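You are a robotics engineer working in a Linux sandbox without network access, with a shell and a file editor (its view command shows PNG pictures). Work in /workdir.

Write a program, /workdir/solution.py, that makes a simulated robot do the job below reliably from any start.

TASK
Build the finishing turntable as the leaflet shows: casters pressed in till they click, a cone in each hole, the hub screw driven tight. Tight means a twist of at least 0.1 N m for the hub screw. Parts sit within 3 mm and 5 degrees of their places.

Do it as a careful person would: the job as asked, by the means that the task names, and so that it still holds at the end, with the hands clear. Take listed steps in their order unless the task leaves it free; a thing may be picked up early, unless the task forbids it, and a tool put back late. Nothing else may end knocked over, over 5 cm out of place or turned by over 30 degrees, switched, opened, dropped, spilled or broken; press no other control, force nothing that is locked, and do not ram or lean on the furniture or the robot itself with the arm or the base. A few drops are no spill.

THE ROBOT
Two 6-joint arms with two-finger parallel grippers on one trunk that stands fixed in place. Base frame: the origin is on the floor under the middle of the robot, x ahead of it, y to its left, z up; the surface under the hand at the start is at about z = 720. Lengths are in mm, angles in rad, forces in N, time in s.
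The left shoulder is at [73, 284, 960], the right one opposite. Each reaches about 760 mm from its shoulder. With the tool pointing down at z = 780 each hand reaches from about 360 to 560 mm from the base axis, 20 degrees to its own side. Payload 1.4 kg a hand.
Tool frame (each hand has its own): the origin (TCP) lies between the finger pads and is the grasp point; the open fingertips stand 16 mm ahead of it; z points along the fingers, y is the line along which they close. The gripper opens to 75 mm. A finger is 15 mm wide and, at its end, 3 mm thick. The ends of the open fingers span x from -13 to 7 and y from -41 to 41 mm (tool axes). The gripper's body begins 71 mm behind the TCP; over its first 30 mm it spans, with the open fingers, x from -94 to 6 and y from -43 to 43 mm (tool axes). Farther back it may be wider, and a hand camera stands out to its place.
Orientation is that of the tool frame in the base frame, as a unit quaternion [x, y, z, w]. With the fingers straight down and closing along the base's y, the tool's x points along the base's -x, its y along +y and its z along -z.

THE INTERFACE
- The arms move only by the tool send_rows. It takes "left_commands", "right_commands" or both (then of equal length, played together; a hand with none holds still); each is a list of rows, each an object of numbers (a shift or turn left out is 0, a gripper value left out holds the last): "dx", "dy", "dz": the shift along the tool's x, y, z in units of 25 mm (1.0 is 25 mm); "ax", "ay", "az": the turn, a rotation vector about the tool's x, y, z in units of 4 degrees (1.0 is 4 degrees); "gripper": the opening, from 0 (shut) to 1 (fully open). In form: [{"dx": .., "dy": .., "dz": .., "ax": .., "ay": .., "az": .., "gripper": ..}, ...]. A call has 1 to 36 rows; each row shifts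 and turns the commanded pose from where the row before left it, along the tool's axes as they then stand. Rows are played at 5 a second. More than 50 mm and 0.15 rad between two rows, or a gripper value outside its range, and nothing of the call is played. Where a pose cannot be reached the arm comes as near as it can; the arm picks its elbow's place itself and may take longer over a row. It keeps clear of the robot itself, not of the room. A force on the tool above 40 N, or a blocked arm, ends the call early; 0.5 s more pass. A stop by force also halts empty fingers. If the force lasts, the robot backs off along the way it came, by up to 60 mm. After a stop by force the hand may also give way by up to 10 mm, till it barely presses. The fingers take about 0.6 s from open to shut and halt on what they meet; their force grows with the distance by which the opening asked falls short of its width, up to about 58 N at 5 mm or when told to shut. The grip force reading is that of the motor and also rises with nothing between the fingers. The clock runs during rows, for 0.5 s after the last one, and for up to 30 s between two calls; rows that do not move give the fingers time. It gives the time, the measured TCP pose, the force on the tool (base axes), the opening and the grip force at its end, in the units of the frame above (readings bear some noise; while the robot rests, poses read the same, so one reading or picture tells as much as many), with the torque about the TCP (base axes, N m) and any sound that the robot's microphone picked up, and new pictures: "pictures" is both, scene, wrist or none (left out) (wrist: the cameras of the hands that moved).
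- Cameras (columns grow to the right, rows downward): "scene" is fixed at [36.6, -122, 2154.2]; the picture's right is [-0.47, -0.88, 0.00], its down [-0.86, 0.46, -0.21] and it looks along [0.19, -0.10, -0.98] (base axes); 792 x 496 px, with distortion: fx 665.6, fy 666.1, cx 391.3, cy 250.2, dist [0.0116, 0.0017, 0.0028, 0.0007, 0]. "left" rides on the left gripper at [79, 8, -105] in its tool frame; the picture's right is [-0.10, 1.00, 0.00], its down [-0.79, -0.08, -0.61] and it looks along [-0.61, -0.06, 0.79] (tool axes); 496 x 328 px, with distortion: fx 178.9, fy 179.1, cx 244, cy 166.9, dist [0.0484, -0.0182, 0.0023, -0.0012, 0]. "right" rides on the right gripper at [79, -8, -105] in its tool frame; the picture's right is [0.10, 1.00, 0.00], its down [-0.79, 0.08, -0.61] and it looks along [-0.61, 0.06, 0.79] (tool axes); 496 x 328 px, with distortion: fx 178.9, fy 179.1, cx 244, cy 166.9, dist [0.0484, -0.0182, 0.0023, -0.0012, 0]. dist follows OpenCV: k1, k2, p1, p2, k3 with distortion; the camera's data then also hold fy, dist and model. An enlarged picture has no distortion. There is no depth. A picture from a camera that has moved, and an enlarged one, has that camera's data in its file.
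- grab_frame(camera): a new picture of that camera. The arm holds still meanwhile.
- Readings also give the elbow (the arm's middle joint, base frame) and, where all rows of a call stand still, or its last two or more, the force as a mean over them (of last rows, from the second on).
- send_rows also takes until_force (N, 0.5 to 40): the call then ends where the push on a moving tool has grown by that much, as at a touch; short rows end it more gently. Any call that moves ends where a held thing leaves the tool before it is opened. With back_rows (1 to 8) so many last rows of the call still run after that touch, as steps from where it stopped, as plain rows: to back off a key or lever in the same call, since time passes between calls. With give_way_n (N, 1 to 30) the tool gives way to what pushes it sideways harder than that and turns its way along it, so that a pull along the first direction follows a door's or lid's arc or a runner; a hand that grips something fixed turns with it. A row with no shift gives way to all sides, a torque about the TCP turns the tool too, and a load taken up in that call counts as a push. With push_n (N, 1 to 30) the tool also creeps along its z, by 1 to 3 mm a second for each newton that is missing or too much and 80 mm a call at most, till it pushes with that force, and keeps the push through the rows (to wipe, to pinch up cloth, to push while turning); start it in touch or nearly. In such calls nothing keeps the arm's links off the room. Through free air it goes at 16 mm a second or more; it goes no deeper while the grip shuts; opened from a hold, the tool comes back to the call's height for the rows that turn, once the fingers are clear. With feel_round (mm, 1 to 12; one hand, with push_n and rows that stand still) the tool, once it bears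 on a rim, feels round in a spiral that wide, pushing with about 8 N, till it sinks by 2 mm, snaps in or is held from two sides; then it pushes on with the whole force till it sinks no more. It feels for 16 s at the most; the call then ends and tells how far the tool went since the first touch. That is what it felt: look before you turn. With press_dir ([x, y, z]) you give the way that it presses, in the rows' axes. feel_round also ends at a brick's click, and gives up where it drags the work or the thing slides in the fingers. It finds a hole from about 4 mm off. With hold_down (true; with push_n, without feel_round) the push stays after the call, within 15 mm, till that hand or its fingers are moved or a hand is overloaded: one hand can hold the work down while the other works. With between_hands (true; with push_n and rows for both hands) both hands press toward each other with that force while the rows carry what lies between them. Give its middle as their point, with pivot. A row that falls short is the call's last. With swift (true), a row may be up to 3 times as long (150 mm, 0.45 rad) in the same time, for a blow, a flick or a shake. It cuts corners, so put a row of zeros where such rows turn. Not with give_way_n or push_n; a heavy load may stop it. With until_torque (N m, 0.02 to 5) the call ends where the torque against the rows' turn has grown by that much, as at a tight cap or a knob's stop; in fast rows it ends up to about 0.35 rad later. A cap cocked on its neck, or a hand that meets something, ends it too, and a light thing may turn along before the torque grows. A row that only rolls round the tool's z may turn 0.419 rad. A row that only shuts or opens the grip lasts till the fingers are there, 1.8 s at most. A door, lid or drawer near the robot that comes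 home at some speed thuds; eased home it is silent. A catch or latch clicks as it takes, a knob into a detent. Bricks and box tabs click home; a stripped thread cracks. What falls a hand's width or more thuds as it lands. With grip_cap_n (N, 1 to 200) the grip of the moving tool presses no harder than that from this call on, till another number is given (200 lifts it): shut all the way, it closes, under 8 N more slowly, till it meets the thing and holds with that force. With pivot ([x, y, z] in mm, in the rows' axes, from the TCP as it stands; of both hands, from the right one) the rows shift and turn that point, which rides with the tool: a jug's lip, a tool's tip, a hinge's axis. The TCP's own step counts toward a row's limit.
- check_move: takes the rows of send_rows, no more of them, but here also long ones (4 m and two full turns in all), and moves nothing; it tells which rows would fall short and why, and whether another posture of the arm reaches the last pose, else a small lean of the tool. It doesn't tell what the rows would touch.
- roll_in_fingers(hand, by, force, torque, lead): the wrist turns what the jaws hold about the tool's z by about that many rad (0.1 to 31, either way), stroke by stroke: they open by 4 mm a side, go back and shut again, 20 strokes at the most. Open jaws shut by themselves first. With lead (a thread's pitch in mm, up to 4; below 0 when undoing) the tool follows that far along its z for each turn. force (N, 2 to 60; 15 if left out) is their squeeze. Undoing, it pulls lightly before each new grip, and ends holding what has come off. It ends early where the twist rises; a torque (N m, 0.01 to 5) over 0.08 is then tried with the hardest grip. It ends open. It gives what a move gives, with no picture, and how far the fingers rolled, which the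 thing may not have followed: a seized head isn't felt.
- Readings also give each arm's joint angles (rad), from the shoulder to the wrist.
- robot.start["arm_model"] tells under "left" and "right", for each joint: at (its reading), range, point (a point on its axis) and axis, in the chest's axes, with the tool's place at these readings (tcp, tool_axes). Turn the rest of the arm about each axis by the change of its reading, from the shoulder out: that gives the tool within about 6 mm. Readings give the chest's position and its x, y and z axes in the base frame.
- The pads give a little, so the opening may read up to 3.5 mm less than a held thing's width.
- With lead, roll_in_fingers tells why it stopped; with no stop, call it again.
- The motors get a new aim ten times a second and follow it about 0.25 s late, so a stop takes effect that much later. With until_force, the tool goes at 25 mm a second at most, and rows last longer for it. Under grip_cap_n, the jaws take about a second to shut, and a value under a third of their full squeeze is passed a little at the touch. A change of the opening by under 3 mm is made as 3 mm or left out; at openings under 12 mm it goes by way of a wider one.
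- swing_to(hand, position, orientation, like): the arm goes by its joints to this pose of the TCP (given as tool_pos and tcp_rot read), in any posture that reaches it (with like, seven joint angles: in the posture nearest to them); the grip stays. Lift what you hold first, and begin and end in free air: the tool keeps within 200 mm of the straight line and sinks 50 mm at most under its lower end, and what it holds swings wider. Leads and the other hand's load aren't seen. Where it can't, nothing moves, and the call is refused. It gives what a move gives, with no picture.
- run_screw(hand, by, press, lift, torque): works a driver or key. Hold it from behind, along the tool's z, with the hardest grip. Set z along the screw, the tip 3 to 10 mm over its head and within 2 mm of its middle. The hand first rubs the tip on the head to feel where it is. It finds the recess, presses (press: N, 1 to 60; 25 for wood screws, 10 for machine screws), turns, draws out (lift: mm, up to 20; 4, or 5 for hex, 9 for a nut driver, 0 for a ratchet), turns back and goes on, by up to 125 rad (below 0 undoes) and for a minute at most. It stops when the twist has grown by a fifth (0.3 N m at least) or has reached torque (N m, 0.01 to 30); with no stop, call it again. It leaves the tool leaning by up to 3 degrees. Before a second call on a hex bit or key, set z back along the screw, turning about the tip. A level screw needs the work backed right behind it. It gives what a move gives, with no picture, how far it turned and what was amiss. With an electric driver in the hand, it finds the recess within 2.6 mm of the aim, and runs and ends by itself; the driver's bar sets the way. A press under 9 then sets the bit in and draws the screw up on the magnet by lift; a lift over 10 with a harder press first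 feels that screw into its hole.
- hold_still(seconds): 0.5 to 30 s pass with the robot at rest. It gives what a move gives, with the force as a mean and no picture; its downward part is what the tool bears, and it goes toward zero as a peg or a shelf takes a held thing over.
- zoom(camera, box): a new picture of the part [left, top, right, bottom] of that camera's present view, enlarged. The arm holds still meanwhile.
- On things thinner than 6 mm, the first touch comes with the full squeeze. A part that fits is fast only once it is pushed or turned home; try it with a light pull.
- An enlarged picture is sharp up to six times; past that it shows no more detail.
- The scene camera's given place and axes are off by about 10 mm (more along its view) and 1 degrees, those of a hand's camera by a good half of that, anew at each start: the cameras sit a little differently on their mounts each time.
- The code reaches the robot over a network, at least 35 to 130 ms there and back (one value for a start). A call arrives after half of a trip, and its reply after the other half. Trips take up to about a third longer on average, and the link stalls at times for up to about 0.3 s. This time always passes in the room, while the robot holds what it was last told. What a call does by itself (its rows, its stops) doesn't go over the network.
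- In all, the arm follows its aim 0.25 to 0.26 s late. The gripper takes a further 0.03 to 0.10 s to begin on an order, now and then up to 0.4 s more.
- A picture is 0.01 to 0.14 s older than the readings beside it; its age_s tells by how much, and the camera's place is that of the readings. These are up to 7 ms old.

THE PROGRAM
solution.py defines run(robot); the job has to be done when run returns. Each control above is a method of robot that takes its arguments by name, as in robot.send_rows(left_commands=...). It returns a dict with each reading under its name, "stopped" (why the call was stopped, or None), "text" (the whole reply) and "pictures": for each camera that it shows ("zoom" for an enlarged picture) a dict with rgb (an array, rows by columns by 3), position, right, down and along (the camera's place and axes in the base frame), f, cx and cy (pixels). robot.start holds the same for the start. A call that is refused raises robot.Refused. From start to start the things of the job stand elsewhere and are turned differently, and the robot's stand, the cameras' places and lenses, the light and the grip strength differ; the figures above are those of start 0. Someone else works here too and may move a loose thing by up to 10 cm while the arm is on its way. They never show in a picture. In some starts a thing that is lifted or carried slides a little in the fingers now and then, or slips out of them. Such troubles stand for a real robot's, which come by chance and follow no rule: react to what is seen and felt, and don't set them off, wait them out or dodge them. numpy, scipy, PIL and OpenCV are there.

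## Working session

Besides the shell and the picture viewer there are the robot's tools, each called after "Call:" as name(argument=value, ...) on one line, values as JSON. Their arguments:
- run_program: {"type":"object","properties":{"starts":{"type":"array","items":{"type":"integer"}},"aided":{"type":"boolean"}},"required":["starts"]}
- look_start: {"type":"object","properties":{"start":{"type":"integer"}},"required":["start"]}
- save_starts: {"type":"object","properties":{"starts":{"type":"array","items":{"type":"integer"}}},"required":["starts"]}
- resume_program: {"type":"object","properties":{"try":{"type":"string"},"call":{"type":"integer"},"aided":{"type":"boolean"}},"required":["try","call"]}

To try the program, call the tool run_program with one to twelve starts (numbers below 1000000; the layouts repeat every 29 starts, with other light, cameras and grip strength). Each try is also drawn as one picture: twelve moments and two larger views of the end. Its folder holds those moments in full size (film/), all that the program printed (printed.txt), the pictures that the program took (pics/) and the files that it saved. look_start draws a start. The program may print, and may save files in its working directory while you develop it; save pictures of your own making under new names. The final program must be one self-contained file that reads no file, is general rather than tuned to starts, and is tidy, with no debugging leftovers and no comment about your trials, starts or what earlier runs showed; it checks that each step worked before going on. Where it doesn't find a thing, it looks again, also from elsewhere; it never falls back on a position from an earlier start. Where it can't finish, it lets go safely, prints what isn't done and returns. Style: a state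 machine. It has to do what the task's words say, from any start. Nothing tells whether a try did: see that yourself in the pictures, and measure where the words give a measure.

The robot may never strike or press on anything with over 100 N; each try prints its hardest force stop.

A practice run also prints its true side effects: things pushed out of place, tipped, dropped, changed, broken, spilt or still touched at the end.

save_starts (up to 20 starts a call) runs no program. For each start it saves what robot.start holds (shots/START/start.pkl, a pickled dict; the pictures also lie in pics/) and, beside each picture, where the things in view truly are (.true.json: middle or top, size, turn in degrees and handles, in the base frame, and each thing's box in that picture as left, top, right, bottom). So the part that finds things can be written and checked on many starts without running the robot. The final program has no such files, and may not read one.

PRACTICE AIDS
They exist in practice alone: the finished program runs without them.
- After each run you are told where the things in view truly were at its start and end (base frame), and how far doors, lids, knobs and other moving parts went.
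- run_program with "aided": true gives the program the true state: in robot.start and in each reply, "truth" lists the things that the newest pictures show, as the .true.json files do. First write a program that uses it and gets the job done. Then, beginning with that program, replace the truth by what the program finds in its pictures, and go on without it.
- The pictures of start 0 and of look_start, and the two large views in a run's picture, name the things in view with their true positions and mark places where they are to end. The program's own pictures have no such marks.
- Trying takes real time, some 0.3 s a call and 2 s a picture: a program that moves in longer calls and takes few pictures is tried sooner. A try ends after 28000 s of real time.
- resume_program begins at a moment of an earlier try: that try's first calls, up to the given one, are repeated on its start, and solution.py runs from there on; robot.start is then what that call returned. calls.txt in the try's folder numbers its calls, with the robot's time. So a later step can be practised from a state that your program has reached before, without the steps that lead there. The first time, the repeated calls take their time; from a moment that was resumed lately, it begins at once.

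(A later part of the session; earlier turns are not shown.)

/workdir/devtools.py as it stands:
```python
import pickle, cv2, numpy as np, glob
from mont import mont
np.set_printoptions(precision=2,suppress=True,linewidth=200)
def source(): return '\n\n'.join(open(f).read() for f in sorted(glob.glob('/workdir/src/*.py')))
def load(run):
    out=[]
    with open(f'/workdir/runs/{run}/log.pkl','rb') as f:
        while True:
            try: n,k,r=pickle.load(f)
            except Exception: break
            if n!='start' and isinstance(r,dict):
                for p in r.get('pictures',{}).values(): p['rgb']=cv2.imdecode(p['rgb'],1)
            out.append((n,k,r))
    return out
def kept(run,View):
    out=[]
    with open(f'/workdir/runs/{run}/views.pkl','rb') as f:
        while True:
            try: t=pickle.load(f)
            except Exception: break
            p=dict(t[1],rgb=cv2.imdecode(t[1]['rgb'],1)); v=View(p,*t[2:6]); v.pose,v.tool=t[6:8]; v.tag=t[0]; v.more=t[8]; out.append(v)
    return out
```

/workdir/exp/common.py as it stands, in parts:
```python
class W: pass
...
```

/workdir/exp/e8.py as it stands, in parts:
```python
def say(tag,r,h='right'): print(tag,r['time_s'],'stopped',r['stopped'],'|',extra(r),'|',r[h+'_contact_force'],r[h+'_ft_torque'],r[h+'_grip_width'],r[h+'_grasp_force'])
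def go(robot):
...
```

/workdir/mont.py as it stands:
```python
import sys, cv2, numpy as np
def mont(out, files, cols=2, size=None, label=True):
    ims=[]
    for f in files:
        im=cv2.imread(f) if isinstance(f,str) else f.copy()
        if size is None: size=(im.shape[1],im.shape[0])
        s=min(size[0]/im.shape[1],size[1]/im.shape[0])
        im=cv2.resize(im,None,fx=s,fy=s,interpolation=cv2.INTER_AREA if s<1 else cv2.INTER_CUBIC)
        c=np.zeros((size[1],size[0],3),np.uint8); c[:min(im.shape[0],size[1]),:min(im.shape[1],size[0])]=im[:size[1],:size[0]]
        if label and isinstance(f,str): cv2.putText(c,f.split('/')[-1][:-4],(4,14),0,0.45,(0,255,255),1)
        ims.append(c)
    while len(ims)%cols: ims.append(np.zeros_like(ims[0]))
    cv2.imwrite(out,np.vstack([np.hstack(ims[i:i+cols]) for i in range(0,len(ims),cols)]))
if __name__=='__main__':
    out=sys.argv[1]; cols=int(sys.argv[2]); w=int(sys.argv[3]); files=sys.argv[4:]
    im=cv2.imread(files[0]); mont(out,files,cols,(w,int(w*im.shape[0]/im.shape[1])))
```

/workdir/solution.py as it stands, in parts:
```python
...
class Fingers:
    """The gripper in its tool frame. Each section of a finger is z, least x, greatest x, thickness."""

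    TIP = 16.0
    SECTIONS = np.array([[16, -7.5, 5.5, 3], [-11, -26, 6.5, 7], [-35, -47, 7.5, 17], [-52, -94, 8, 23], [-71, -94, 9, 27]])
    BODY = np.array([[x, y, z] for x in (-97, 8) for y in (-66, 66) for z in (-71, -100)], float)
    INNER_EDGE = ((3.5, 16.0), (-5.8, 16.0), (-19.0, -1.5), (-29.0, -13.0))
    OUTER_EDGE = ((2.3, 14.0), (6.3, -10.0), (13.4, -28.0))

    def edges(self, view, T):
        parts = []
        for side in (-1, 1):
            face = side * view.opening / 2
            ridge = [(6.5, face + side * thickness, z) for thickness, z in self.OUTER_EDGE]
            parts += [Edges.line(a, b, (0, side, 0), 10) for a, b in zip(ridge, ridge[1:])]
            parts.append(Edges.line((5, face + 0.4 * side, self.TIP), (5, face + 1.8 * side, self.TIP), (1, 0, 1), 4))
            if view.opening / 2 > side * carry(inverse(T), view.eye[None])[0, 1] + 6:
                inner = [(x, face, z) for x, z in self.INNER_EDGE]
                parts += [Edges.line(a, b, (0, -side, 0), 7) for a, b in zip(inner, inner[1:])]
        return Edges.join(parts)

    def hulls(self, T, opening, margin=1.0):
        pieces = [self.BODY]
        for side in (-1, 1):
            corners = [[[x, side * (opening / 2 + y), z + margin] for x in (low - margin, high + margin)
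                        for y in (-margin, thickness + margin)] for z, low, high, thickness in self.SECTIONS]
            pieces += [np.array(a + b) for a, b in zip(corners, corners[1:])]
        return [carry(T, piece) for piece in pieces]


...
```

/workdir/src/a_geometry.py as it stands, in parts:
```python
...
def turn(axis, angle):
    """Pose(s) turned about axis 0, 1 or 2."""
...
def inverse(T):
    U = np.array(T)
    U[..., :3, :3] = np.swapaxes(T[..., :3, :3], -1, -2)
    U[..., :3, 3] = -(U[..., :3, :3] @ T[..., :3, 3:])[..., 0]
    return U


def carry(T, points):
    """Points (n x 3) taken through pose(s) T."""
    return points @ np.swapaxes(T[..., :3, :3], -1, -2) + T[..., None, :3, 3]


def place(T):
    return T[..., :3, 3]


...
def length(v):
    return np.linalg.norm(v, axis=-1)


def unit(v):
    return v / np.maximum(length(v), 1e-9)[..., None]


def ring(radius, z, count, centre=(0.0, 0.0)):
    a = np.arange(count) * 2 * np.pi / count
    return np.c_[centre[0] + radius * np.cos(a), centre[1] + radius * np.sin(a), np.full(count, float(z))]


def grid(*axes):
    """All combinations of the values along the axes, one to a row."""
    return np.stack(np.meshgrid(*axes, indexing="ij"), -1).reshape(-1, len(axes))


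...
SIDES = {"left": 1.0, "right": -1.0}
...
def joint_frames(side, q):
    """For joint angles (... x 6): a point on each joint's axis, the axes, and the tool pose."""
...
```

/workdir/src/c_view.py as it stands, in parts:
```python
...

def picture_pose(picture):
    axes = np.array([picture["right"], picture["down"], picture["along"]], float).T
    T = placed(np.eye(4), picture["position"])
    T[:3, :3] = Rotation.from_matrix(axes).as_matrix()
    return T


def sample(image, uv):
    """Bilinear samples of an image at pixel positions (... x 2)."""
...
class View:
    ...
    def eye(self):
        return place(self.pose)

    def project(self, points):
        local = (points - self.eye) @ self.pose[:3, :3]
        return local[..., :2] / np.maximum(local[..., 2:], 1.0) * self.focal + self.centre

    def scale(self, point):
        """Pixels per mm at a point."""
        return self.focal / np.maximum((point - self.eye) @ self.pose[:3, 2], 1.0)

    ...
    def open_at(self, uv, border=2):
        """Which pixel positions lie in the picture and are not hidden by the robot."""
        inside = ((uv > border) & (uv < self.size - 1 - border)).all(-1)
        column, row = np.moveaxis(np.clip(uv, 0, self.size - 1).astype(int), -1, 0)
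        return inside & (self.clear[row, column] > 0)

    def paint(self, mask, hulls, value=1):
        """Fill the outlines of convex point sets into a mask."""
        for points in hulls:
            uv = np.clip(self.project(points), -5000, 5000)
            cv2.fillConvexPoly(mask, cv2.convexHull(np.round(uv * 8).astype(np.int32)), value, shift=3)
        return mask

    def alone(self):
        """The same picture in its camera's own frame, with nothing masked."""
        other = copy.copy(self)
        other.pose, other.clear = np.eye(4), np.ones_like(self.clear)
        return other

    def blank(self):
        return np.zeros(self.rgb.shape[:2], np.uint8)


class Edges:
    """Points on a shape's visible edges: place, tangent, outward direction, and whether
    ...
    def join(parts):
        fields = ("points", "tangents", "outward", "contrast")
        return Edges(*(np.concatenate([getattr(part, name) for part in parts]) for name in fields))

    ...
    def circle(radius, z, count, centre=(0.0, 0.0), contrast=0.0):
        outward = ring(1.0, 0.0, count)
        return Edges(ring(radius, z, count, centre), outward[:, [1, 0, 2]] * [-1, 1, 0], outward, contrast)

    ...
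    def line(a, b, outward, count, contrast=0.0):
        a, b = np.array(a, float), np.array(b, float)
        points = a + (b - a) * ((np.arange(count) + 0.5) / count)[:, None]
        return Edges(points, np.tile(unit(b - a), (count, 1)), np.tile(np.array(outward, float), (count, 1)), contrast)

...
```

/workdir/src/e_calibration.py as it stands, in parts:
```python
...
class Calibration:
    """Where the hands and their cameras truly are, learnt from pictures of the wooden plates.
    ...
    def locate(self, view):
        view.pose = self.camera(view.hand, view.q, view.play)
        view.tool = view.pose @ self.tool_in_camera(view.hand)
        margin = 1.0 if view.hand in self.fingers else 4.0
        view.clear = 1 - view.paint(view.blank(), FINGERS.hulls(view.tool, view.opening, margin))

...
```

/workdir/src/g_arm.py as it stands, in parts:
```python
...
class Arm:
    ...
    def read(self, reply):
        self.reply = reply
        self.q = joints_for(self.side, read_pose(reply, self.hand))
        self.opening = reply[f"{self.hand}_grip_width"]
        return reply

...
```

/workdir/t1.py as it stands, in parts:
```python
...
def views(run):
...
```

View /workdir/view/a.png

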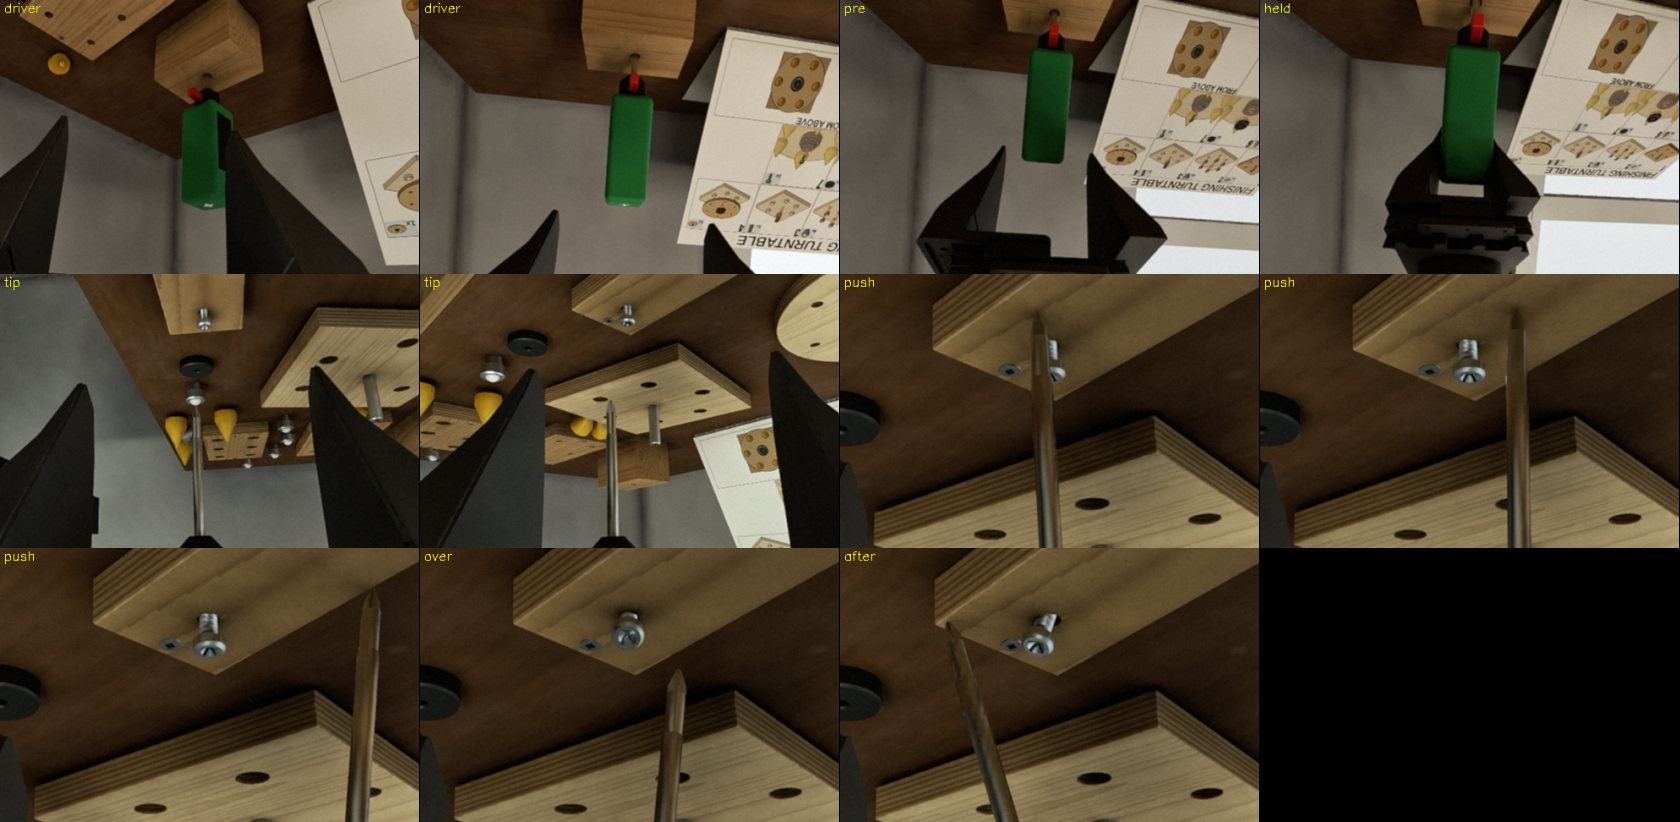

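```bash
cd /workdir && cat >> devtools.py <<'E'
def replay(run,ns):
    "yields call index, hand, order, q, previous q, reply, kwargs while the command is known"
    g=lambda n: ns[n]; R=g('Rotation'); cmd={}; prev={}
    for i,(n,k,r) in enumerate(load(run)):
        if isinstance(r,str) or n=='start': continue
        hs=[]
        if n=='swing_to': h=k['hand']; cmd[h]=g('forward')(g('SIDES')[h],np.delete(k['like'],2)); hs=[h]
        if n=='run_screw': cmd.pop(k['hand'],None)
        if n=='send_rows':
            for h in g('SIDES'):
                if h+'_commands' in k and h in cmd:
                    if r['stopped'] or 'push_n' in k: del cmd[h]; continue
                    for row in k[h+'_commands']:
                        cmd[h]=cmd[h]@g('nudged')(np.eye(4),np.r_[np.radians([row.get(a,0)*4 for a in('ax','ay','az')]),[row.get(a,0)*25 for a in('dx','dy','dz')]])
                    hs.append(h)
        for h in hs:
            s=g('SIDES')[h]; q=g('joints_for')(s,g('read_pose')(r,h)); yield i,h,g('joints_for')(s,cmd[h]),q,prev.get(h,q),r,k; prev[h]=q
E
cat > /tmp/t.py <<'E'
from devtools import *
exec(source())
np.set_printoptions(precision=1)
for i,h,o,q,q0,r,k in replay('012_start9',globals()):
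    if h=='right' and i>48:
        P,A,T=joint_frames(-1,q); F=np.array(r[h+'_contact_force']); M=np.array(r[h+'_ft_torque'])
        tau=(A*(np.cross((place(T)-P)/1000,F)+M)).sum(1); tw=(A*np.cross((place(T)-P)/1000,[0,0,-1])).sum(1)
        print(i,'gap',((o-q)*1e3).round().astype(int),'dq',((q-q0)*1e3).round().astype(int),'F',F,'tau',tau.round(2).tolist(),'lever',(tw*1e3).round().astype(int))
E
python /tmp/t.py | sed 's/  */ /g'; python mont.py view/a.png 3 600 runs/012_start9/film/0[0-5]*.png
```

```text
49 gap [-5 25 -8 18 -9 11] dq [ 0 1 -1 0 0 4] F [-4.7 1. -0.2] tau [0.62, 0.32, 1.0, 0.81, -0.15, 0.02] lever [ 0 633 419 168 2 0]
50 gap [-4 25 -7 17 -9 11] dq [ 0 1 -1 0 0 0] F [-6.4 -0.6 0.4] tau [-0.44, 0.11, 1.18, 1.08, 0.15, -0.07] lever [ 0 633 419 168 2 0]
52 gap [ -4 -38 -40 48 -9 12] dq [ -1 0 -72 76 0 0] F [-0.2 -0.1 -6.9] tau [-0.06, 3.8, 2.35, 0.61, 0.02, -0.02] lever [ 0 634 420 168 2 0]
53 gap [ -4 -38 -39 47 -10 10] dq [ 0 0 -1 1 1 2] F [ 0. 0.6 -6.5] tau [0.4, 3.57, 2.18, 0.54, -0.08, -0.01] lever [ 0 634 420 168 2 0]
54 gap [ 9 -4 -35 43 -6 -11] dq [ 6 31 -146 134 -4 -6] F [-3.7 -1.3 -5.7] tau [-0.87, 3.28, 2.57, 1.19, 0.21, -0.03] lever [ 0 635 416 164 2 0]
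55 gap [ 8 -3 -36 44 -7 -9] dq [ 1 -1 1 0 1 -2] F [-3.1 -0.4 -4.9] tau [-0.26, 2.7, 2.08, 0.9, 0.05, -0.01] lever [ 0 635 416 164 2 1]
56 gap [ -5 10 -37 -15 13 12] dq [ -10 54 -248 240 5 8] F [-5.3 0.5 -3.9] tau [0.31, 2.32, 2.15, 1.55, -0.09, -0.01] lever [ 0 627 400 156 2 0]
57 gap [ -6 10 -37 -14 10 11] dq [1 0 0 0 3 1] F [-5.1 0.2 -3.5] tau [0.14, 2.09, 1.99, 1.46, -0.06, -0.03] lever [ 0 627 400 156 1 0]
58 gap [ 1 6 -28 -31 10 5] dq [ 861 -865 1344 -454 186 143] F [-1. -1.9 -3.7] tau [-0.2, 1.54, 1.92, 0.9, 0.02, -0.09] lever [ 0 441 396 150 -15 1]
59 gap [ 1 6 -29 -29 10 6] dq [ 0 0 1 -1 0 -1] F [-1.5 -2.4 -3.5] tau [-0.27, 1.44, 2.02, 1.0, 0.05, -0.02] lever [ 0 441 396 150 -15 1]
60 gap [ 3 -42 -29 -71 20 5] dq [ -2 -7 0 -22 17 0] F [ 0.5 1.1 -3.2] tau [0.25, 1.47, 1.04, 0.31, -0.18, 0.01] lever [ 0 445 402 156 -16 1]
61 gap [ 4 -42 -26 -79 20 4] dq [ -1 -23 -3 -36 0 1] F [-0.3 1.1 -4.2] tau [0.51, 1.92, 1.61, 0.6, -0.29, 0.05] lever [ 0 451 415 167 -15 1]
62 gap [ 4 -40 -28 -74 18 11] dq [ 1 -2 2 -12 2 10] F [ 0.7 0.8 -5.1] tau [0.07, 2.41, 1.95, 0.73, -0.13, -0.02] lever [ 0 453 417 169 -15 0]
63 gap [ 3 2 -26 -68 16 11] dq [ 1 23 -2 -5 1 0] F [-1. -0.8 -3.5] tau [0.12, 1.58, 1.76, 0.83, -0.1, -0.04] lever [ 0 455 413 166 -15 0]
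64 gap [ 4 -34 -29 -29 17 -10] dq [-1 -2 3 50 -1 -8] F [-0.3 -0.6 -4.8] tau [-0.08, 2.05, 2.02, 0.8, -0.09, 0.03] lever [ 0 445 403 157 -16 1]
65 gap [ 3 -51 -26 -69 -5 -10] dq [ 1 -2 -3 -2 -14 -13] F [ 1.1 0.3 -3.9] tau [-0.34, 1.8, 1.39, 0.48, 0.07, 0.04] lever [ 0 446 405 158 -15 1]
78 gap [ 4 0 -27 -21 22 14] dq [ 43 90 -85 39 18 27] F [-2.7 -3.4 -3.5] tau [-0.11, 1.5, 2.39, 1.3, 0.03, -0.08] lever [ 0 461 397 150 -17 1]
87 gap [ 0 8 5 -41 14 -2] dq [ -24 89 77 -117 28 -22] F [0.3 0.8 0.5] tau [0.17, -0.13, -0.28, -0.09, -0.06, -0.01] lever [ 0 461 374 140 -22 3]
88 gap [ -6 -41 2 -60 -11 -6] dq [ -32 -108 171 -123 -59 -13] F [ 1.6 2.5 -1.5] tau [0.22, 0.61, -0.23, -0.26, -0.07, 0.06] lever [ 0 440 381 152 -14 1]
89 gap [ -4 -41 3 -61 -8 -6] dq [-1 0 -1 2 -3 0] F [ 2.2 2.1 -1.4] tau [-0.09, 0.59, -0.27, -0.27, 0.04, 0.01] lever [ 0 440 381 152 -14 1]
90 gap [ -4 -47 -1 -70 -4 -4] dq [ 0 -18 4 -46 -16 -2] F [ 2.2 2.4 -3.3] tau [0.08, 1.44, 0.42, -0.0, -0.1, -0.0] lever [ 0 448 393 164 -12 0]
91 gap [ -5 -51 0 -81 -7 -16] dq [ 1 -1 -1 -10 4 -6] F [ 1.5 3.2 -2.8] tau [0.5, 1.23, 0.21, -0.09, -0.23, 0.12] lever [ 0 450 396 166 -12 1]
92 gap [ -4 -50 -1 -74 -4 -12] dq [ -1 -1 1 -18 -4 -9] F [ 1.7 2.4 -3.3] tau [0.19, 1.47, 0.54, 0.08, -0.12, 0.06] lever [ 0 453 399 169 -11 1]
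93 gap [ -4 -41 -7 -30 -4 13] dq [ 0 -9 6 46 1 1] F [ 1. 2.9 -4. ] tau [0.62, 1.64, 0.7, 0.07, -0.26, 0.04] lever [ 0 444 392 161 -12 1]
94 gap [ -4 -41 -6 -69 2 13] dq [ 0 0 -1 -6 -7 9] F [ 2.8 2.8 -2.5] tau [0.02, 1.05, -0.1, -0.27, -0.03, -0.06] lever [ 0 445 393 163 -11 0]
95 gap [ -4 -43 -2 -79 16 15] dq [ 0 2 -4 -29 5 6] F [ 1.9 1.6 -2.9] tau [-0.04, 1.28, 0.49, 0.08, -0.05, -0.05] lever [ 0 451 399 168 -11 0]
```

View /workdir/view/a.png

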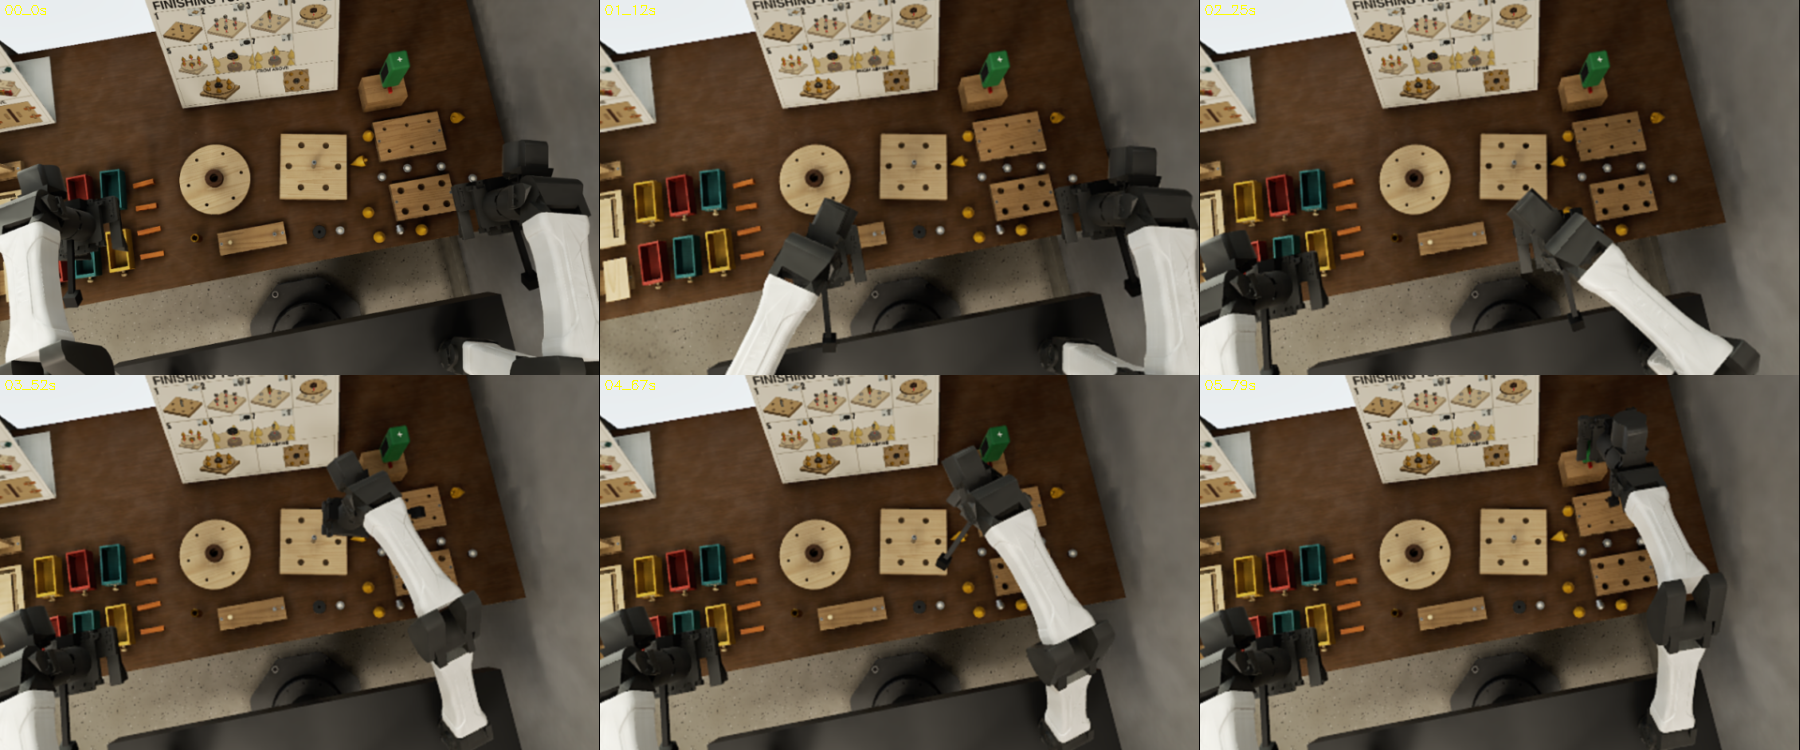

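```bash
cd /workdir
cat > data.py <<'E'
from t1 import *
import glob,os,json
def dataset():
    for run in sorted(glob.glob('runs/009*'))[1:]:
        st,mounts,V=views(os.path.basename(run)); cal=Calibration(mounts); cal.values,cal.fingers,cal.spots,spot=pickle.load(open(run+'/cal.pkl','rb'))
        for v in V: cal.locate(v)
        tr=st['truth']; A=np.array([[t['centre'][0]+1j*t['centre'][1] for t in tr if t['name']=='turntable '+n][0] for n in('base','platter')])
        B=np.array([complex(*place(cal.spots[spot[n]])[:2]) for n in('base','platter')]); f=(B[1]-B[0])/(A[1]-A[0]); f/=abs(f)
        for t in tr:
            z=(complex(*t['centre'][:2])-A[0])*f+B[0]; t['c']=np.array([z.real,z.imag,t['centre'][2]])
        yield run[9:],V,cal,spot,tr
E
cat > /tmp/t.py <<'E'
from data import *
rows={}
def ch(c): c=np.array(c,float)+3; return np.array([np.log(c[0]/c[1]),np.log(c[2]/c[1]),np.log(c[1])])
for name,V,cal,spot,tr in dataset():
    if name=='start4': continue
    for h in SIDES:
        vs=[v for v in V if v.hand==h]; W=[];T=[]
        for v in vs:
            for n,z in (('base',20),('platter',12)):
                uv=v.project(carry(cal.spots[spot[n]],ring(45,z,24))); ok=v.open_at(uv)
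                if ok.sum()>10: W.append(np.median(sample(v.smooth,uv[ok]),0))
            c=v.smooth[v.clear>0]; T.append(np.median(c[(c[:,0]>1.25*c[:,1])&(c[:,0]<130)],0))
        print(name,h,'wood',np.median(W,0).round(),np.array([ch(w) for w in W]).std(0),'table',np.median(T,0).round(),np.array([ch(w) for w in T]).std(0),'rel',ch(np.median(T,0))-ch(np.median(W,0)))
    for t in tr:
        if 'turnt' in t['name']: continue
        ims=[]
        for v in V:
            u=v.project(t['c']); r=30*v.scale(t['c'])
            if v.open_at(u,10) and v.open_at(u+[0,12]): ims.append((v.scale(t['c']),cv2.resize(cv2.getRectSubPix(v.rgb,(int(2*r),int(2*r)),tuple(u)),(90,90),interpolation=cv2.INTER_CUBIC)[...,::-1]))
        if not ims: print('   unseen',t['name'],t['centre'])
        rows.setdefault(t['name'],[]).extend([i for s,i in ims[:2]])
out=[]
for k,n in (('painting cone',42),('ball caster',84),('bronze sleeve',21),('hub washer',21)):
    r=rows[k]; r=[r[int(i*len(r)/n)] for i in range(n)] if len(r)>n else r+[np.zeros((90,90,3),np.uint8)]*(n-len(r)); out+=r
mont('view/a.png',out,21)
E
python /tmp/t.py 2>&1 | sed 's/  */ /g'
```

```text
start11 left wood [238. 222. 192.] [0.04 0.08 0.1 ] table [93. 61. 38.] [0.03 0.04 0.2 ] rel [ 0.34 -0.31 -1.25]
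start11 right wood [192. 179. 148.] [0.09 0.12 0.52] table [48. 32. 17.] [0.03 0.04 0.19] rel [ 0.31 -0.34 -1.66]
start13 left wood [186. 168. 136.] [0.03 0.05 0.11] table [74. 51. 34.] [0.01 0.03 0.13] rel [ 0.26 -0.18 -1.15]
start13 right wood [198. 180. 149.] [0.02 0.04 0.07] table [77. 53. 35.] [0.02 0.03 0.1 ] rel [ 0.27 -0.2 -1.19]
start14 left wood [174. 161. 127.] [0.03 0.07 0.22] table [75. 57. 35.] [0.01 0.12 0.2 ] rel [ 0.2 -0.21 -1.01]
start14 right wood [187. 169. 134.] [0.03 0.06 0.17] table [51. 35. 20.] [0.03 0.03 0.2 ] rel [ 0.25 -0.29 -1.5 ]
start17 left wood [249. 239. 213.] [0.02 0.04 0.1 ] table [99. 70. 46.] [0.02 0.02 0.06] rel [ 0.29 -0.3 -1.19]
start17 right wood [217. 204. 169.] [0.02 0.05 0.09] table [71. 51. 35.] [0.03 0.05 0.25] rel [ 0.25 -0.16 -1.34]
 unseen bronze sleeve [226.0, -106.0, 743.0]
 unseen painting cone [211.0, -555.0, 730.0]
start18 left wood [209. 192. 158.] [0.01 0.02 0.07] table [99. 70. 48.] [0.01 0.02 0.07] rel [ 0.25 -0.16 -0.99]
start18 right wood [190. 172. 139.] [0.01 0.02 0.05] table [71. 49. 33.] [0.02 0.02 0.11] rel [ 0.25 -0.17 -1.21]
start2 left wood [212. 188. 154.] [0.03 0.06 0.12] table [87. 58. 38.] [0.02 0.06 0.19] rel [ 0.26 -0.21 -1.14]
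start2 right wood [205. 183. 150.] [0.01 0.03 0.04] table [62. 41. 26.] [0.03 0.06 0.16] rel [ 0.28 -0.23 -1.44]
start22 left wood [176. 151. 113.] [0.02 0.03 0.12] table [65. 43. 27.] [0.02 0.04 0.15] rel [ 0.22 -0.17 -1.2 ]
start22 right wood [164. 146. 110.] [0.03 0.02 0.13] table [58. 40. 23.] [0.01 0.03 0.09] rel [ 0.23 -0.22 -1.23]
start25 left wood [232. 214. 184.] [0.01 0.04 0.09] table [103. 69. 42.] [0.04 0.03 0.07] rel [ 0.3 -0.32 -1.1 ]
start25 right wood [207. 198. 169.] [0.03 0.06 0.09] table [75. 54. 33.] [0.03 0.06 0.23] rel [ 0.27 -0.3 -1.26]
start26 left wood [164. 144. 109.] [0.03 0.06 0.14] table [59. 42. 26.] [0.02 0.04 0.15] rel [ 0.21 -0.15 -1.2 ]
start26 right wood [159. 147. 114.] [0.03 0.04 0.16] table [49. 36. 20.] [0.02 0.05 0.11] rel [ 0.23 -0.25 -1.35]
start9 left wood [172. 159. 114.] [0.01 0.02 0.06] table [72. 50. 28.] [0.01 0.02 0.07] rel [ 0.26 -0.2 -1.11]
start9 right wood [167. 141. 100.] [0.02 0.03 0.05] table [57. 37. 19.] [0.02 0.04 0.11] rel [ 0.25 -0.28 -1.29]
```

View /workdir/view/a.png

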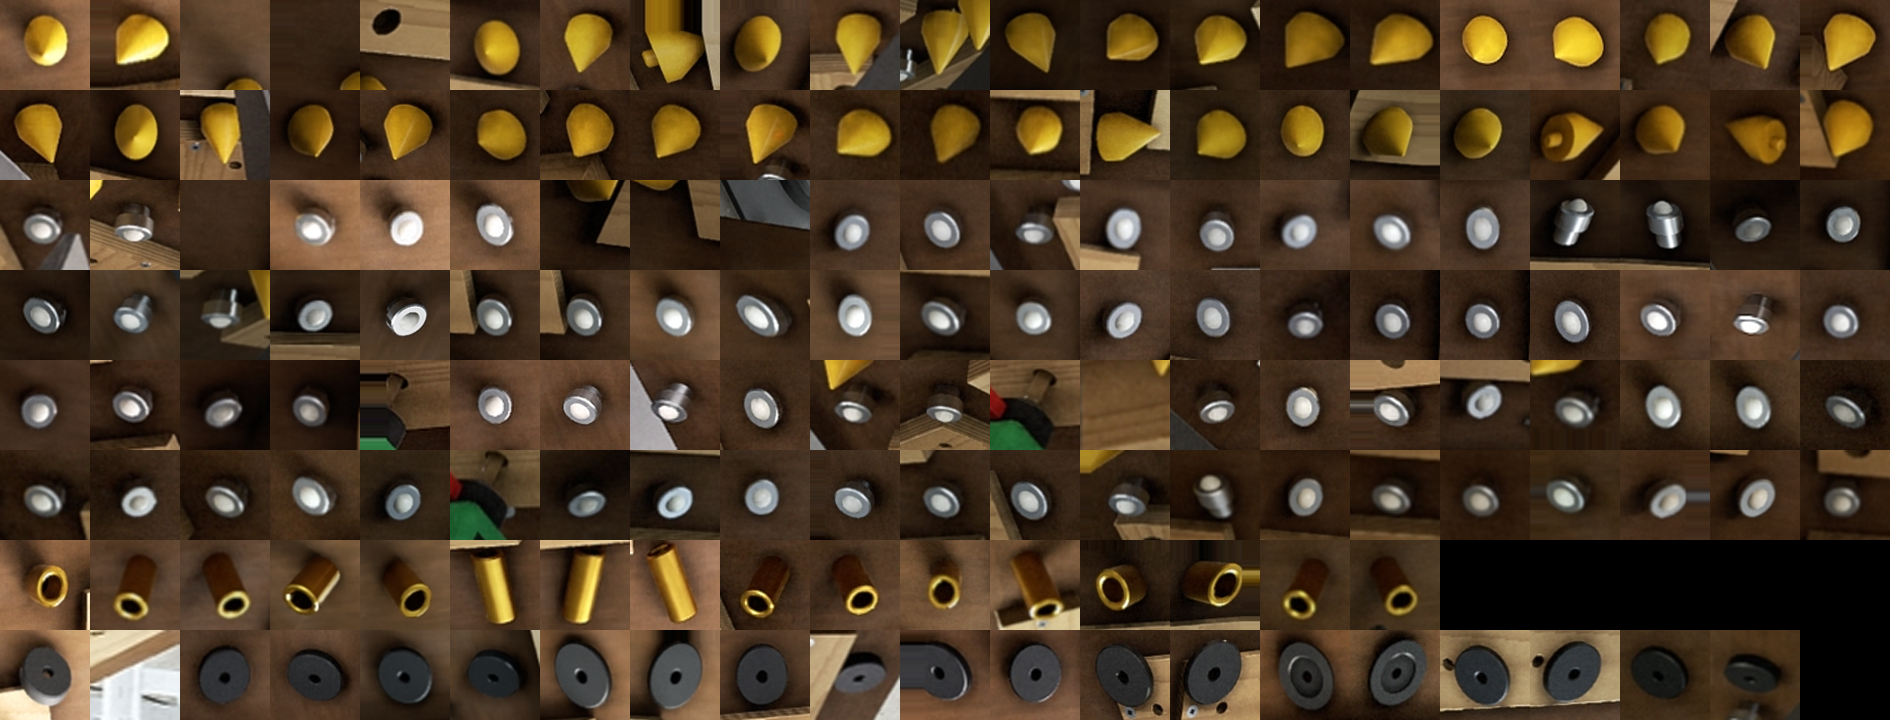

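```bash
cd /workdir && python - <<'E'
p='src/c_view.py'; s=open(p).read()
s=s.replace('''    def alone(self):''','''    def colours(self, woods=()):
        """How far each pixel is of each colour of the kit. Woods are the outlines of wooden things,
        on which a grey must be purer to count."""
        red, green, blue = np.moveaxis(self.smooth, -1, 0)
        warmth = (red - blue) / (red + blue + 14)
        limit = np.full(warmth.shape, 0.15, np.float32)
        for hulls in woods:
            inside = cv2.dilate(self.paint(self.blank(), hulls), np.ones((5, 5))) > 0
            if inside.sum() > 50:
                limit[inside] = np.clip(0.5 * np.median(warmth[inside]), 0.03, 0.15)
        grey = ramp(warmth - limit, 0.04, -0.04) * ramp((green - red) / (green + red + 14), 0.16, 0.10)
        brown = (warmth > 0.2) & (warmth < 0.6) & (green < 0.8 * red) & (self.clear > 0)
        table = float(np.percentile(red[brown], 35)) if brown.sum() > 500 else 60.0
        yellow = ramp((green - blue) / (green + blue + 14), 0.36, 0.52) * ramp(green / (red + 1), 0.52, 0.62)
        maps = {YELLOW: yellow * ramp(green / (red + 1), 1.2, 1.05),
                STEEL: grey * ramp(green / table, 0.6, 1.2),
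                BLACK: grey * ramp(green / table, 2.4, 1.5) * ramp(green / table, 0.08, 0.2),
                DARK: ramp(red / table, 1.0, 0.5),
                GREEN: ramp((green - red) / (green + red + 14), 0.12, 0.25) * ramp((green - blue) / (green + blue + 14), 0.08, 0.18),
                BARE: (warmth > 0.17) & (warmth < 0.62) & (green > 0.53 * red) & (green < 0.84 * red) & (red < 2.0 * table),
                WOOD: (warmth > 0.04) & (warmth < 0.55) & (green > 0.62 * red) & (red > 1.7 * table)}
        return np.dstack([maps[key] for key in sorted(maps)]).astype(np.float32)

    def alone(self):''')
s=s.replace('''def picture_pose(picture):''','''YELLOW, STEEL, BLACK, DARK, GREEN, BARE, WOOD = range(7)


def ramp(value, none, full):
    return np.clip((value - none) / (full - none), 0, 1)


def picture_pose(picture):''')
open(p,'w').write(s)
E
cat > src/d_shapes.py <<'E'
# ---------------------------------------------------------------- shapes of the kit and the hand

TABLE = 720.0


def box_distance(points, low, high):
    outside = np.maximum(np.asarray(low) - points, points - np.asarray(high))
    return length(np.maximum(outside, 0)) + np.minimum(outside.max(-1), 0)


def pillar_distance(points, x, y, radius, low, high):
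    flat = np.stack([np.hypot(points[..., 0] - x, points[..., 1] - y), points[..., 2]], -1)
    return box_distance(flat, (-1e3, low), (radius, high))


class Plate:
    """A flat wooden part with holes; its origin is the middle of its underside.
    Pillars on it are given as x, y, radius and height of the top."""

    def __init__(self, name, half, thickness, holes, hole_radius, pillars=()):
        self.name, self.half, self.thickness, self.pillars = name, half, thickness, pillars
        self.holes, self.hole_radius = np.array(holes, float).reshape(-1, 2), hole_radius
        self.turns = 6 if len(half) == 1 else 2
        if len(half) == 1:
            self.rim = ring(half[0], thickness, 40)
            self.outline = Edges.circle(half[0], thickness, 90, contrast=-1)
        else:
            self.rim = np.array([[a * half[0], b * half[1], thickness] for a, b in ((1, 1), (-1, 1), (-1, -1), (1, -1))])
            self.outline = Edges.join([Edges.line(a, b, unit((a + b) * [1, 1, 0]), 20, -1)
                                       for a, b in zip(self.rim, np.roll(self.rim, -1, 0))])
        self.all_edges = Edges.join([self.outline] + [Edges.circle(hole_radius, thickness, 16, hole, 1)
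                                                      for hole in self.holes])
        self.extent = length(self.rim).max() + 10

    def hole(self, index):
        return np.r_[self.holes[index], self.thickness]

    def edges(self, view, T):
        return self.all_edges

    def hulls(self, T):
        pillars = [np.r_[ring(radius, self.thickness, 12, (x, y)), ring(radius, top, 12, (x, y))]
                   for x, y, radius, top in self.pillars]
        return [carry(T, points) for points in [np.r_[self.rim, self.rim * [1, 1, 0]]] + pillars]

    def distance(self, points):
        if len(self.half) == 1:
            nearest = pillar_distance(points, 0, 0, self.half[0], 0, self.thickness)
        else:
            nearest = box_distance(points, self.rim[2] * [1, 1, 0], self.rim[0])
        for x, y, radius, top in self.pillars:
            nearest = np.minimum(nearest, pillar_distance(points, x, y, radius, 0, top))
        return nearest


class Solid:
    """A turned part; its origin is the middle of its lower end.

    The profile is a closed outline of radius and height, anticlockwise. Rests are the tilts at
    which it lies still on a flat top. Metal shows its colour only where it mirrors the room above."""

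    def __init__(self, name, profile, colour, rests, metal=False, bore=0.0):
        self.name, self.colour, self.rests, self.metal = name, colour, rests, metal
        self.profile = np.array(profile, float)
        self.radius, self.height = self.profile.max(0)
        self.extent = length(self.profile).max()
        self.middle = np.array([[0, 0, self.height / 2]])
        self.stretches = [(a, b) for a, b in zip(self.profile, np.roll(self.profile, -1, 0)) if a[0] + b[0] > 0]
        corners = np.r_[self.profile, [[0, 0], [0, self.height]]]
        self.outer = cv2.convexHull(corners.astype(np.float32))[:, 0].astype(float)
        self.faces = unit((np.roll(self.outer, -1, 0) - self.outer)[:, ::-1] * [1, -1])
        self.hull = np.concatenate([ring(r, z, 16) for r, z in self.outer if r > 0] + [[[0, 0, self.height]]])
        self.section = cv2.fillPoly(np.zeros((int(self.height * 8) + 17, int(self.radius * 8) + 9), np.uint8),
                                    [np.round(self.profile * 8 + [0, 8]).astype(np.int32)], 1)
        self.section = cv2.erode(self.section, np.ones((3, 3), np.uint8))
        self._spread_probes(bore)

    def _spread_probes(self, bore):
        """Points all over the surface, with normal, area and colour; a bore counts as a dark lid."""
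        spacing = np.sqrt(self.radius * (self.radius + self.height)) / 5
        ends = [z for r, z in self.profile if r == bore]
        skins = [(a, b, self.colour) for a, b in self.stretches if max(a[0], b[0]) > bore]
        if bore:
            skins += [(np.array([0, min(ends)]), np.array([bore, min(ends)]), DARK),
                      (np.array([bore, max(ends)]), np.array([0, max(ends)]), DARK)]
        probes = []
        for a, b, colour in skins:
            out, up = unit(b - a)[::-1] * [1, -1]
            count = int(np.ceil(length(b - a) / spacing))
            for r, z in a + (b - a) * ((np.arange(count) + 0.5) / count)[:, None]:
                around = max(int(2 * np.pi * r / spacing), 4)
                area = 2 * np.pi * r * length(b - a) / count / around
                probes.append(np.c_[ring(r, z, around), ring(out, up, around), np.tile([area, colour], (around, 1))])
        probes = np.concatenate(probes)
        self.points, self.normals, self.areas = probes[:, :3], probes[:, 3:6], probes[:, 6]
        self.colours = probes[:, 7].astype(int)

    def edges(self, view, T):
        eye = carry(inverse(T), view.eye[None])[0]
        parts = [Edges.circle(r, z, int(np.clip(3 * r, 12, 40))) for r, z in self.profile if r > 2]
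        for a, b in self.stretches:
            out, up = unit(b - a)[::-1] * [1, -1]
            if out > 0.2 and length(b - a) > 1.5:
                cosine = (a[0] - (eye[2] - a[1]) * up / out) / max(length(eye[:2]), 1e-6)
                for angle in np.arctan2(eye[1], eye[0]) + np.arccos([cosine] * 2 if abs(cosine) < 1 else []) * [1, -1][:2 * int(abs(cosine) < 1)]:
                    c, s = np.cos(angle), np.sin(angle)
                    parts.append(Edges.line((a[0] * c, a[0] * s, a[1]), (b[0] * c, b[0] * s, b[1]),
                                            (out * c, out * s, up), int(length(b - a) / 1.6) + 1))
        edges = Edges.join(parts)
        steps = np.geomspace(0.6, 2 * self.extent, 22)[:, None]
        way = edges.points[:, None] + unit(eye - edges.points)[:, None] * steps
        row = np.clip(np.round(way[..., 2] * 8 + 8).astype(int), 0, self.section.shape[0] - 1)
        column = np.minimum(np.round(length(way[..., :2]) * 8).astype(int), self.section.shape[1] - 1)
        return edges[~self.section[row, column].any(1)]

    def hulls(self, T):
        return [carry(T, self.hull)]

    def distance(self, points):
        flat = np.stack([length(points[..., :2]), points[..., 2]], -1)
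        sides = self.faces[:, 0] > -0.5
        return (flat @ self.faces[sides].T - (self.faces * self.outer).sum(1)[sides]).max(-1)


class Driver:
    """The electric driver; its origin is the tip of its bit, and its grip pads face along y."""

    name = "driver"
    BODY = np.array([[-22.0, -20.0, 116.0], [22.0, 20.0, 236.0]])
    BAR = np.array([[-37.0, -5.0, 96.0], [30.0, 5.0, 108.0]])
    SHAFT_RADIUS, COLLAR = 3.4, (14.0, 87.0)
    extent = 245.0

    def hulls(self, T):
        collar = np.r_[ring(self.COLLAR[0], self.COLLAR[1], 12), ring(self.COLLAR[0], self.BODY[0, 2], 12)]
        shaft = np.r_[ring(self.SHAFT_RADIUS, 0, 8), ring(self.SHAFT_RADIUS, self.COLLAR[1], 8)]
        return [carry(T, points) for points in (grid(*self.BODY.T), grid(*self.BAR.T), collar, shaft)]

    def distance(self, points):
        return np.minimum.reduce([box_distance(points, *self.BODY), box_distance(points, *self.BAR),
                                  pillar_distance(points, 0, 0, self.COLLAR[0], 0, self.BODY[0, 2])])


class Fingers:
    """The gripper in its tool frame. Each section of a finger is z, least x, greatest x, thickness."""

    TIP = 16.0
    SECTIONS = np.array([[16, -7.5, 5.5, 3], [-11, -26, 6.5, 7], [-35, -47, 7.5, 17], [-52, -94, 8, 23], [-71, -94, 9, 27]])
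    BODY = np.array([[x, y, z] for x in (-97, 8) for y in (-66, 66) for z in (-71, -100)], float)
    INNER_EDGE = ((3.5, 16.0), (-5.8, 16.0), (-19.0, -1.5), (-29.0, -13.0))
    OUTER_EDGE = ((2.3, 14.0), (6.3, -10.0), (13.4, -28.0))

    def edges(self, view, T):
        parts = []
        for side in (-1, 1):
            face = side * view.opening / 2
            ridge = [(6.5, face + side * thickness, z) for thickness, z in self.OUTER_EDGE]
            parts += [Edges.line(a, b, (0, side, 0), 10) for a, b in zip(ridge, ridge[1:])]
            parts.append(Edges.line((5, face + 0.4 * side, self.TIP), (5, face + 1.8 * side, self.TIP), (1, 0, 1), 4))
            if view.opening / 2 > side * carry(inverse(T), view.eye[None])[0, 1] + 6:
                inner = [(x, face, z) for x, z in self.INNER_EDGE]
                parts += [Edges.line(a, b, (0, -side, 0), 7) for a, b in zip(inner, inner[1:])]
        return Edges.join(parts)

    def hulls(self, T, opening, margin=1.0):
        pieces = [self.BODY]
        for side in (-1, 1):
            corners = [[[x, side * (opening / 2 + y), z + margin] for x in (low - margin, high + margin)
                        for y in (-margin, thickness + margin)] for z, low, high, thickness in self.SECTIONS]
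            pieces += [np.array(a + b) for a, b in zip(corners, corners[1:])]
        return [carry(T, piece) for piece in pieces]


FINGERS, DRIVER = Fingers(), Driver()
BASE = Plate("base", (86, 86), 20, ring(64, 0, 6)[:, :2], 8.0, [(0, 0, 6, 67)])
PLATTER = Plate("platter", (92,), 12, ring(70, 0, 6)[:, :2], 4.0, [(0, 0, 22, 28)])
CASTER_TRAY = Plate("caster tray", (48, 78), 18, grid([-27, 27], [-54, 0, 54]), 8.7)
CONE_TRAY = Plate("cone tray", (53, 88), 18, grid([-30, 30], [-60, 0, 60]), 4.7)
HUB_TRAY = Plate("hub tray", (28, 85), 18, [(0, -60)], 3.5, [(0, 56, 5.5, 30)])
BLOCK = Plate("driver block", (32, 50), 70, [(0, -20)], 4.5)

CONE = Solid("cone", [(0, 0), (3.8, 0), (3.8, 8), (14, 8), (14, 18), (0.8, 46), (0, 46)], YELLOW, (0, 38, 115))
CASTER = Solid("caster", [(0, 0), (7.8, 0), (7.8, 10), (11, 10), (11, 20), (5.7, 20), (4.4, 22.2), (2, 23.7), (0, 24)],
               STEEL, (0, 72), metal=True)
SLEEVE = Solid("sleeve", [(6.4, 0), (10, 0), (10, 46), (6.4, 46)], YELLOW, (0, 90), metal=True, bore=6.4)
WASHER = Solid("washer", [(3.3, 4), (10.5, 4), (10.5, 0), (17, 0), (17, 9), (3.3, 9)], BLACK, (0, 90, 180), bore=3.3)
SCREW = Solid("screw", [(0, 0), (2.9, 0), (2.9, 16), (5.4, 16), (5.4, 18.5), (4, 20), (0, 20)], STEEL, (81, 180), metal=True)
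KIT = {CASTER: 6, SLEEVE: 1, CONE: 6, WASHER: 1, SCREW: 1}
E
python - <<'E'
p='/workdir/src/d_shapes.py'; s=open(p).read()
a=s.index("            if out > 0.2 and length(b - a) > 1.5:"); b=s.index("        edges = Edges.join(parts)\n        steps")
s=s[:a]+'''            cosine = (a[0] - (eye[2] - a[1]) * up / max(out, 0.01)) / max(length(eye[:2]), 1e-6)
            if out > 0.2 and length(b - a) > 1.5 and abs(cosine) < 1:
                for side in (-1, 1):
                    T = turn(2, np.arctan2(eye[1], eye[0]) + side * np.arccos(cosine))
                    start, end, normal = carry(T, np.array([(a[0], 0, a[1]), (b[0], 0, b[1]), (out, 0, up)]))
                    parts.append(Edges.line(start, end, normal, int(length(b - a) / 1.6) + 1))
'''+s[b:]
s=s.replace("T = turn(2, np.arctan2(eye[1], eye[0]) + side","around = turn(2, np.arctan2(eye[1], eye[0]) + side").replace("normal = carry(T, np.array([(a[0]","normal = carry(around, np.array([(a[0]")
open(p,'w').write(s)
E
cat > /tmp/t.py <<'E'
from data import *
for k in KIT: print(k.name,len(k.points),k.distance(np.array([[0,0,100.],[50,0,5],[0,0,-10],[0,0,5]])))
ims=[]
pal=np.array([[0,255,255],[255,255,255],[255,60,0],[0,0,0],[0,255,0],[40,60,110],[120,170,200]],np.float32)
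for name,V,cal,spot,tr in dataset():
    if name not in('start11','start17','start22','start14'): continue
    for v in (V[3],V[7],V[9],V[10]):
        c=v.colours([s.hulls(cal.spots[spot[s.name]]) for s in (BASE,PLATTER)])
        im=np.full(v.rgb.shape,(120,0,120),np.float32)
        for k in (BARE,WOOD,DARK,BLACK,STEEL,YELLOW,GREEN):
            if k!=DARK: im=im*(1-c[...,k:k+1])+pal[k]*c[...,k:k+1]
        ims.append(im.astype(np.uint8))
mont('view/a.png',ims,4,(440,288))
E
python /tmp/t.py
```

```text
caster 158 [75.16 39.   10.   -5.  ]
sleeve 170 [54. 40. 10. -5.]
cone 111 [54. 36. 10. -5.]
washer 216 [91. 33. 10. -4.]
screw 131 [80.   45.76 10.   -3.64]
```

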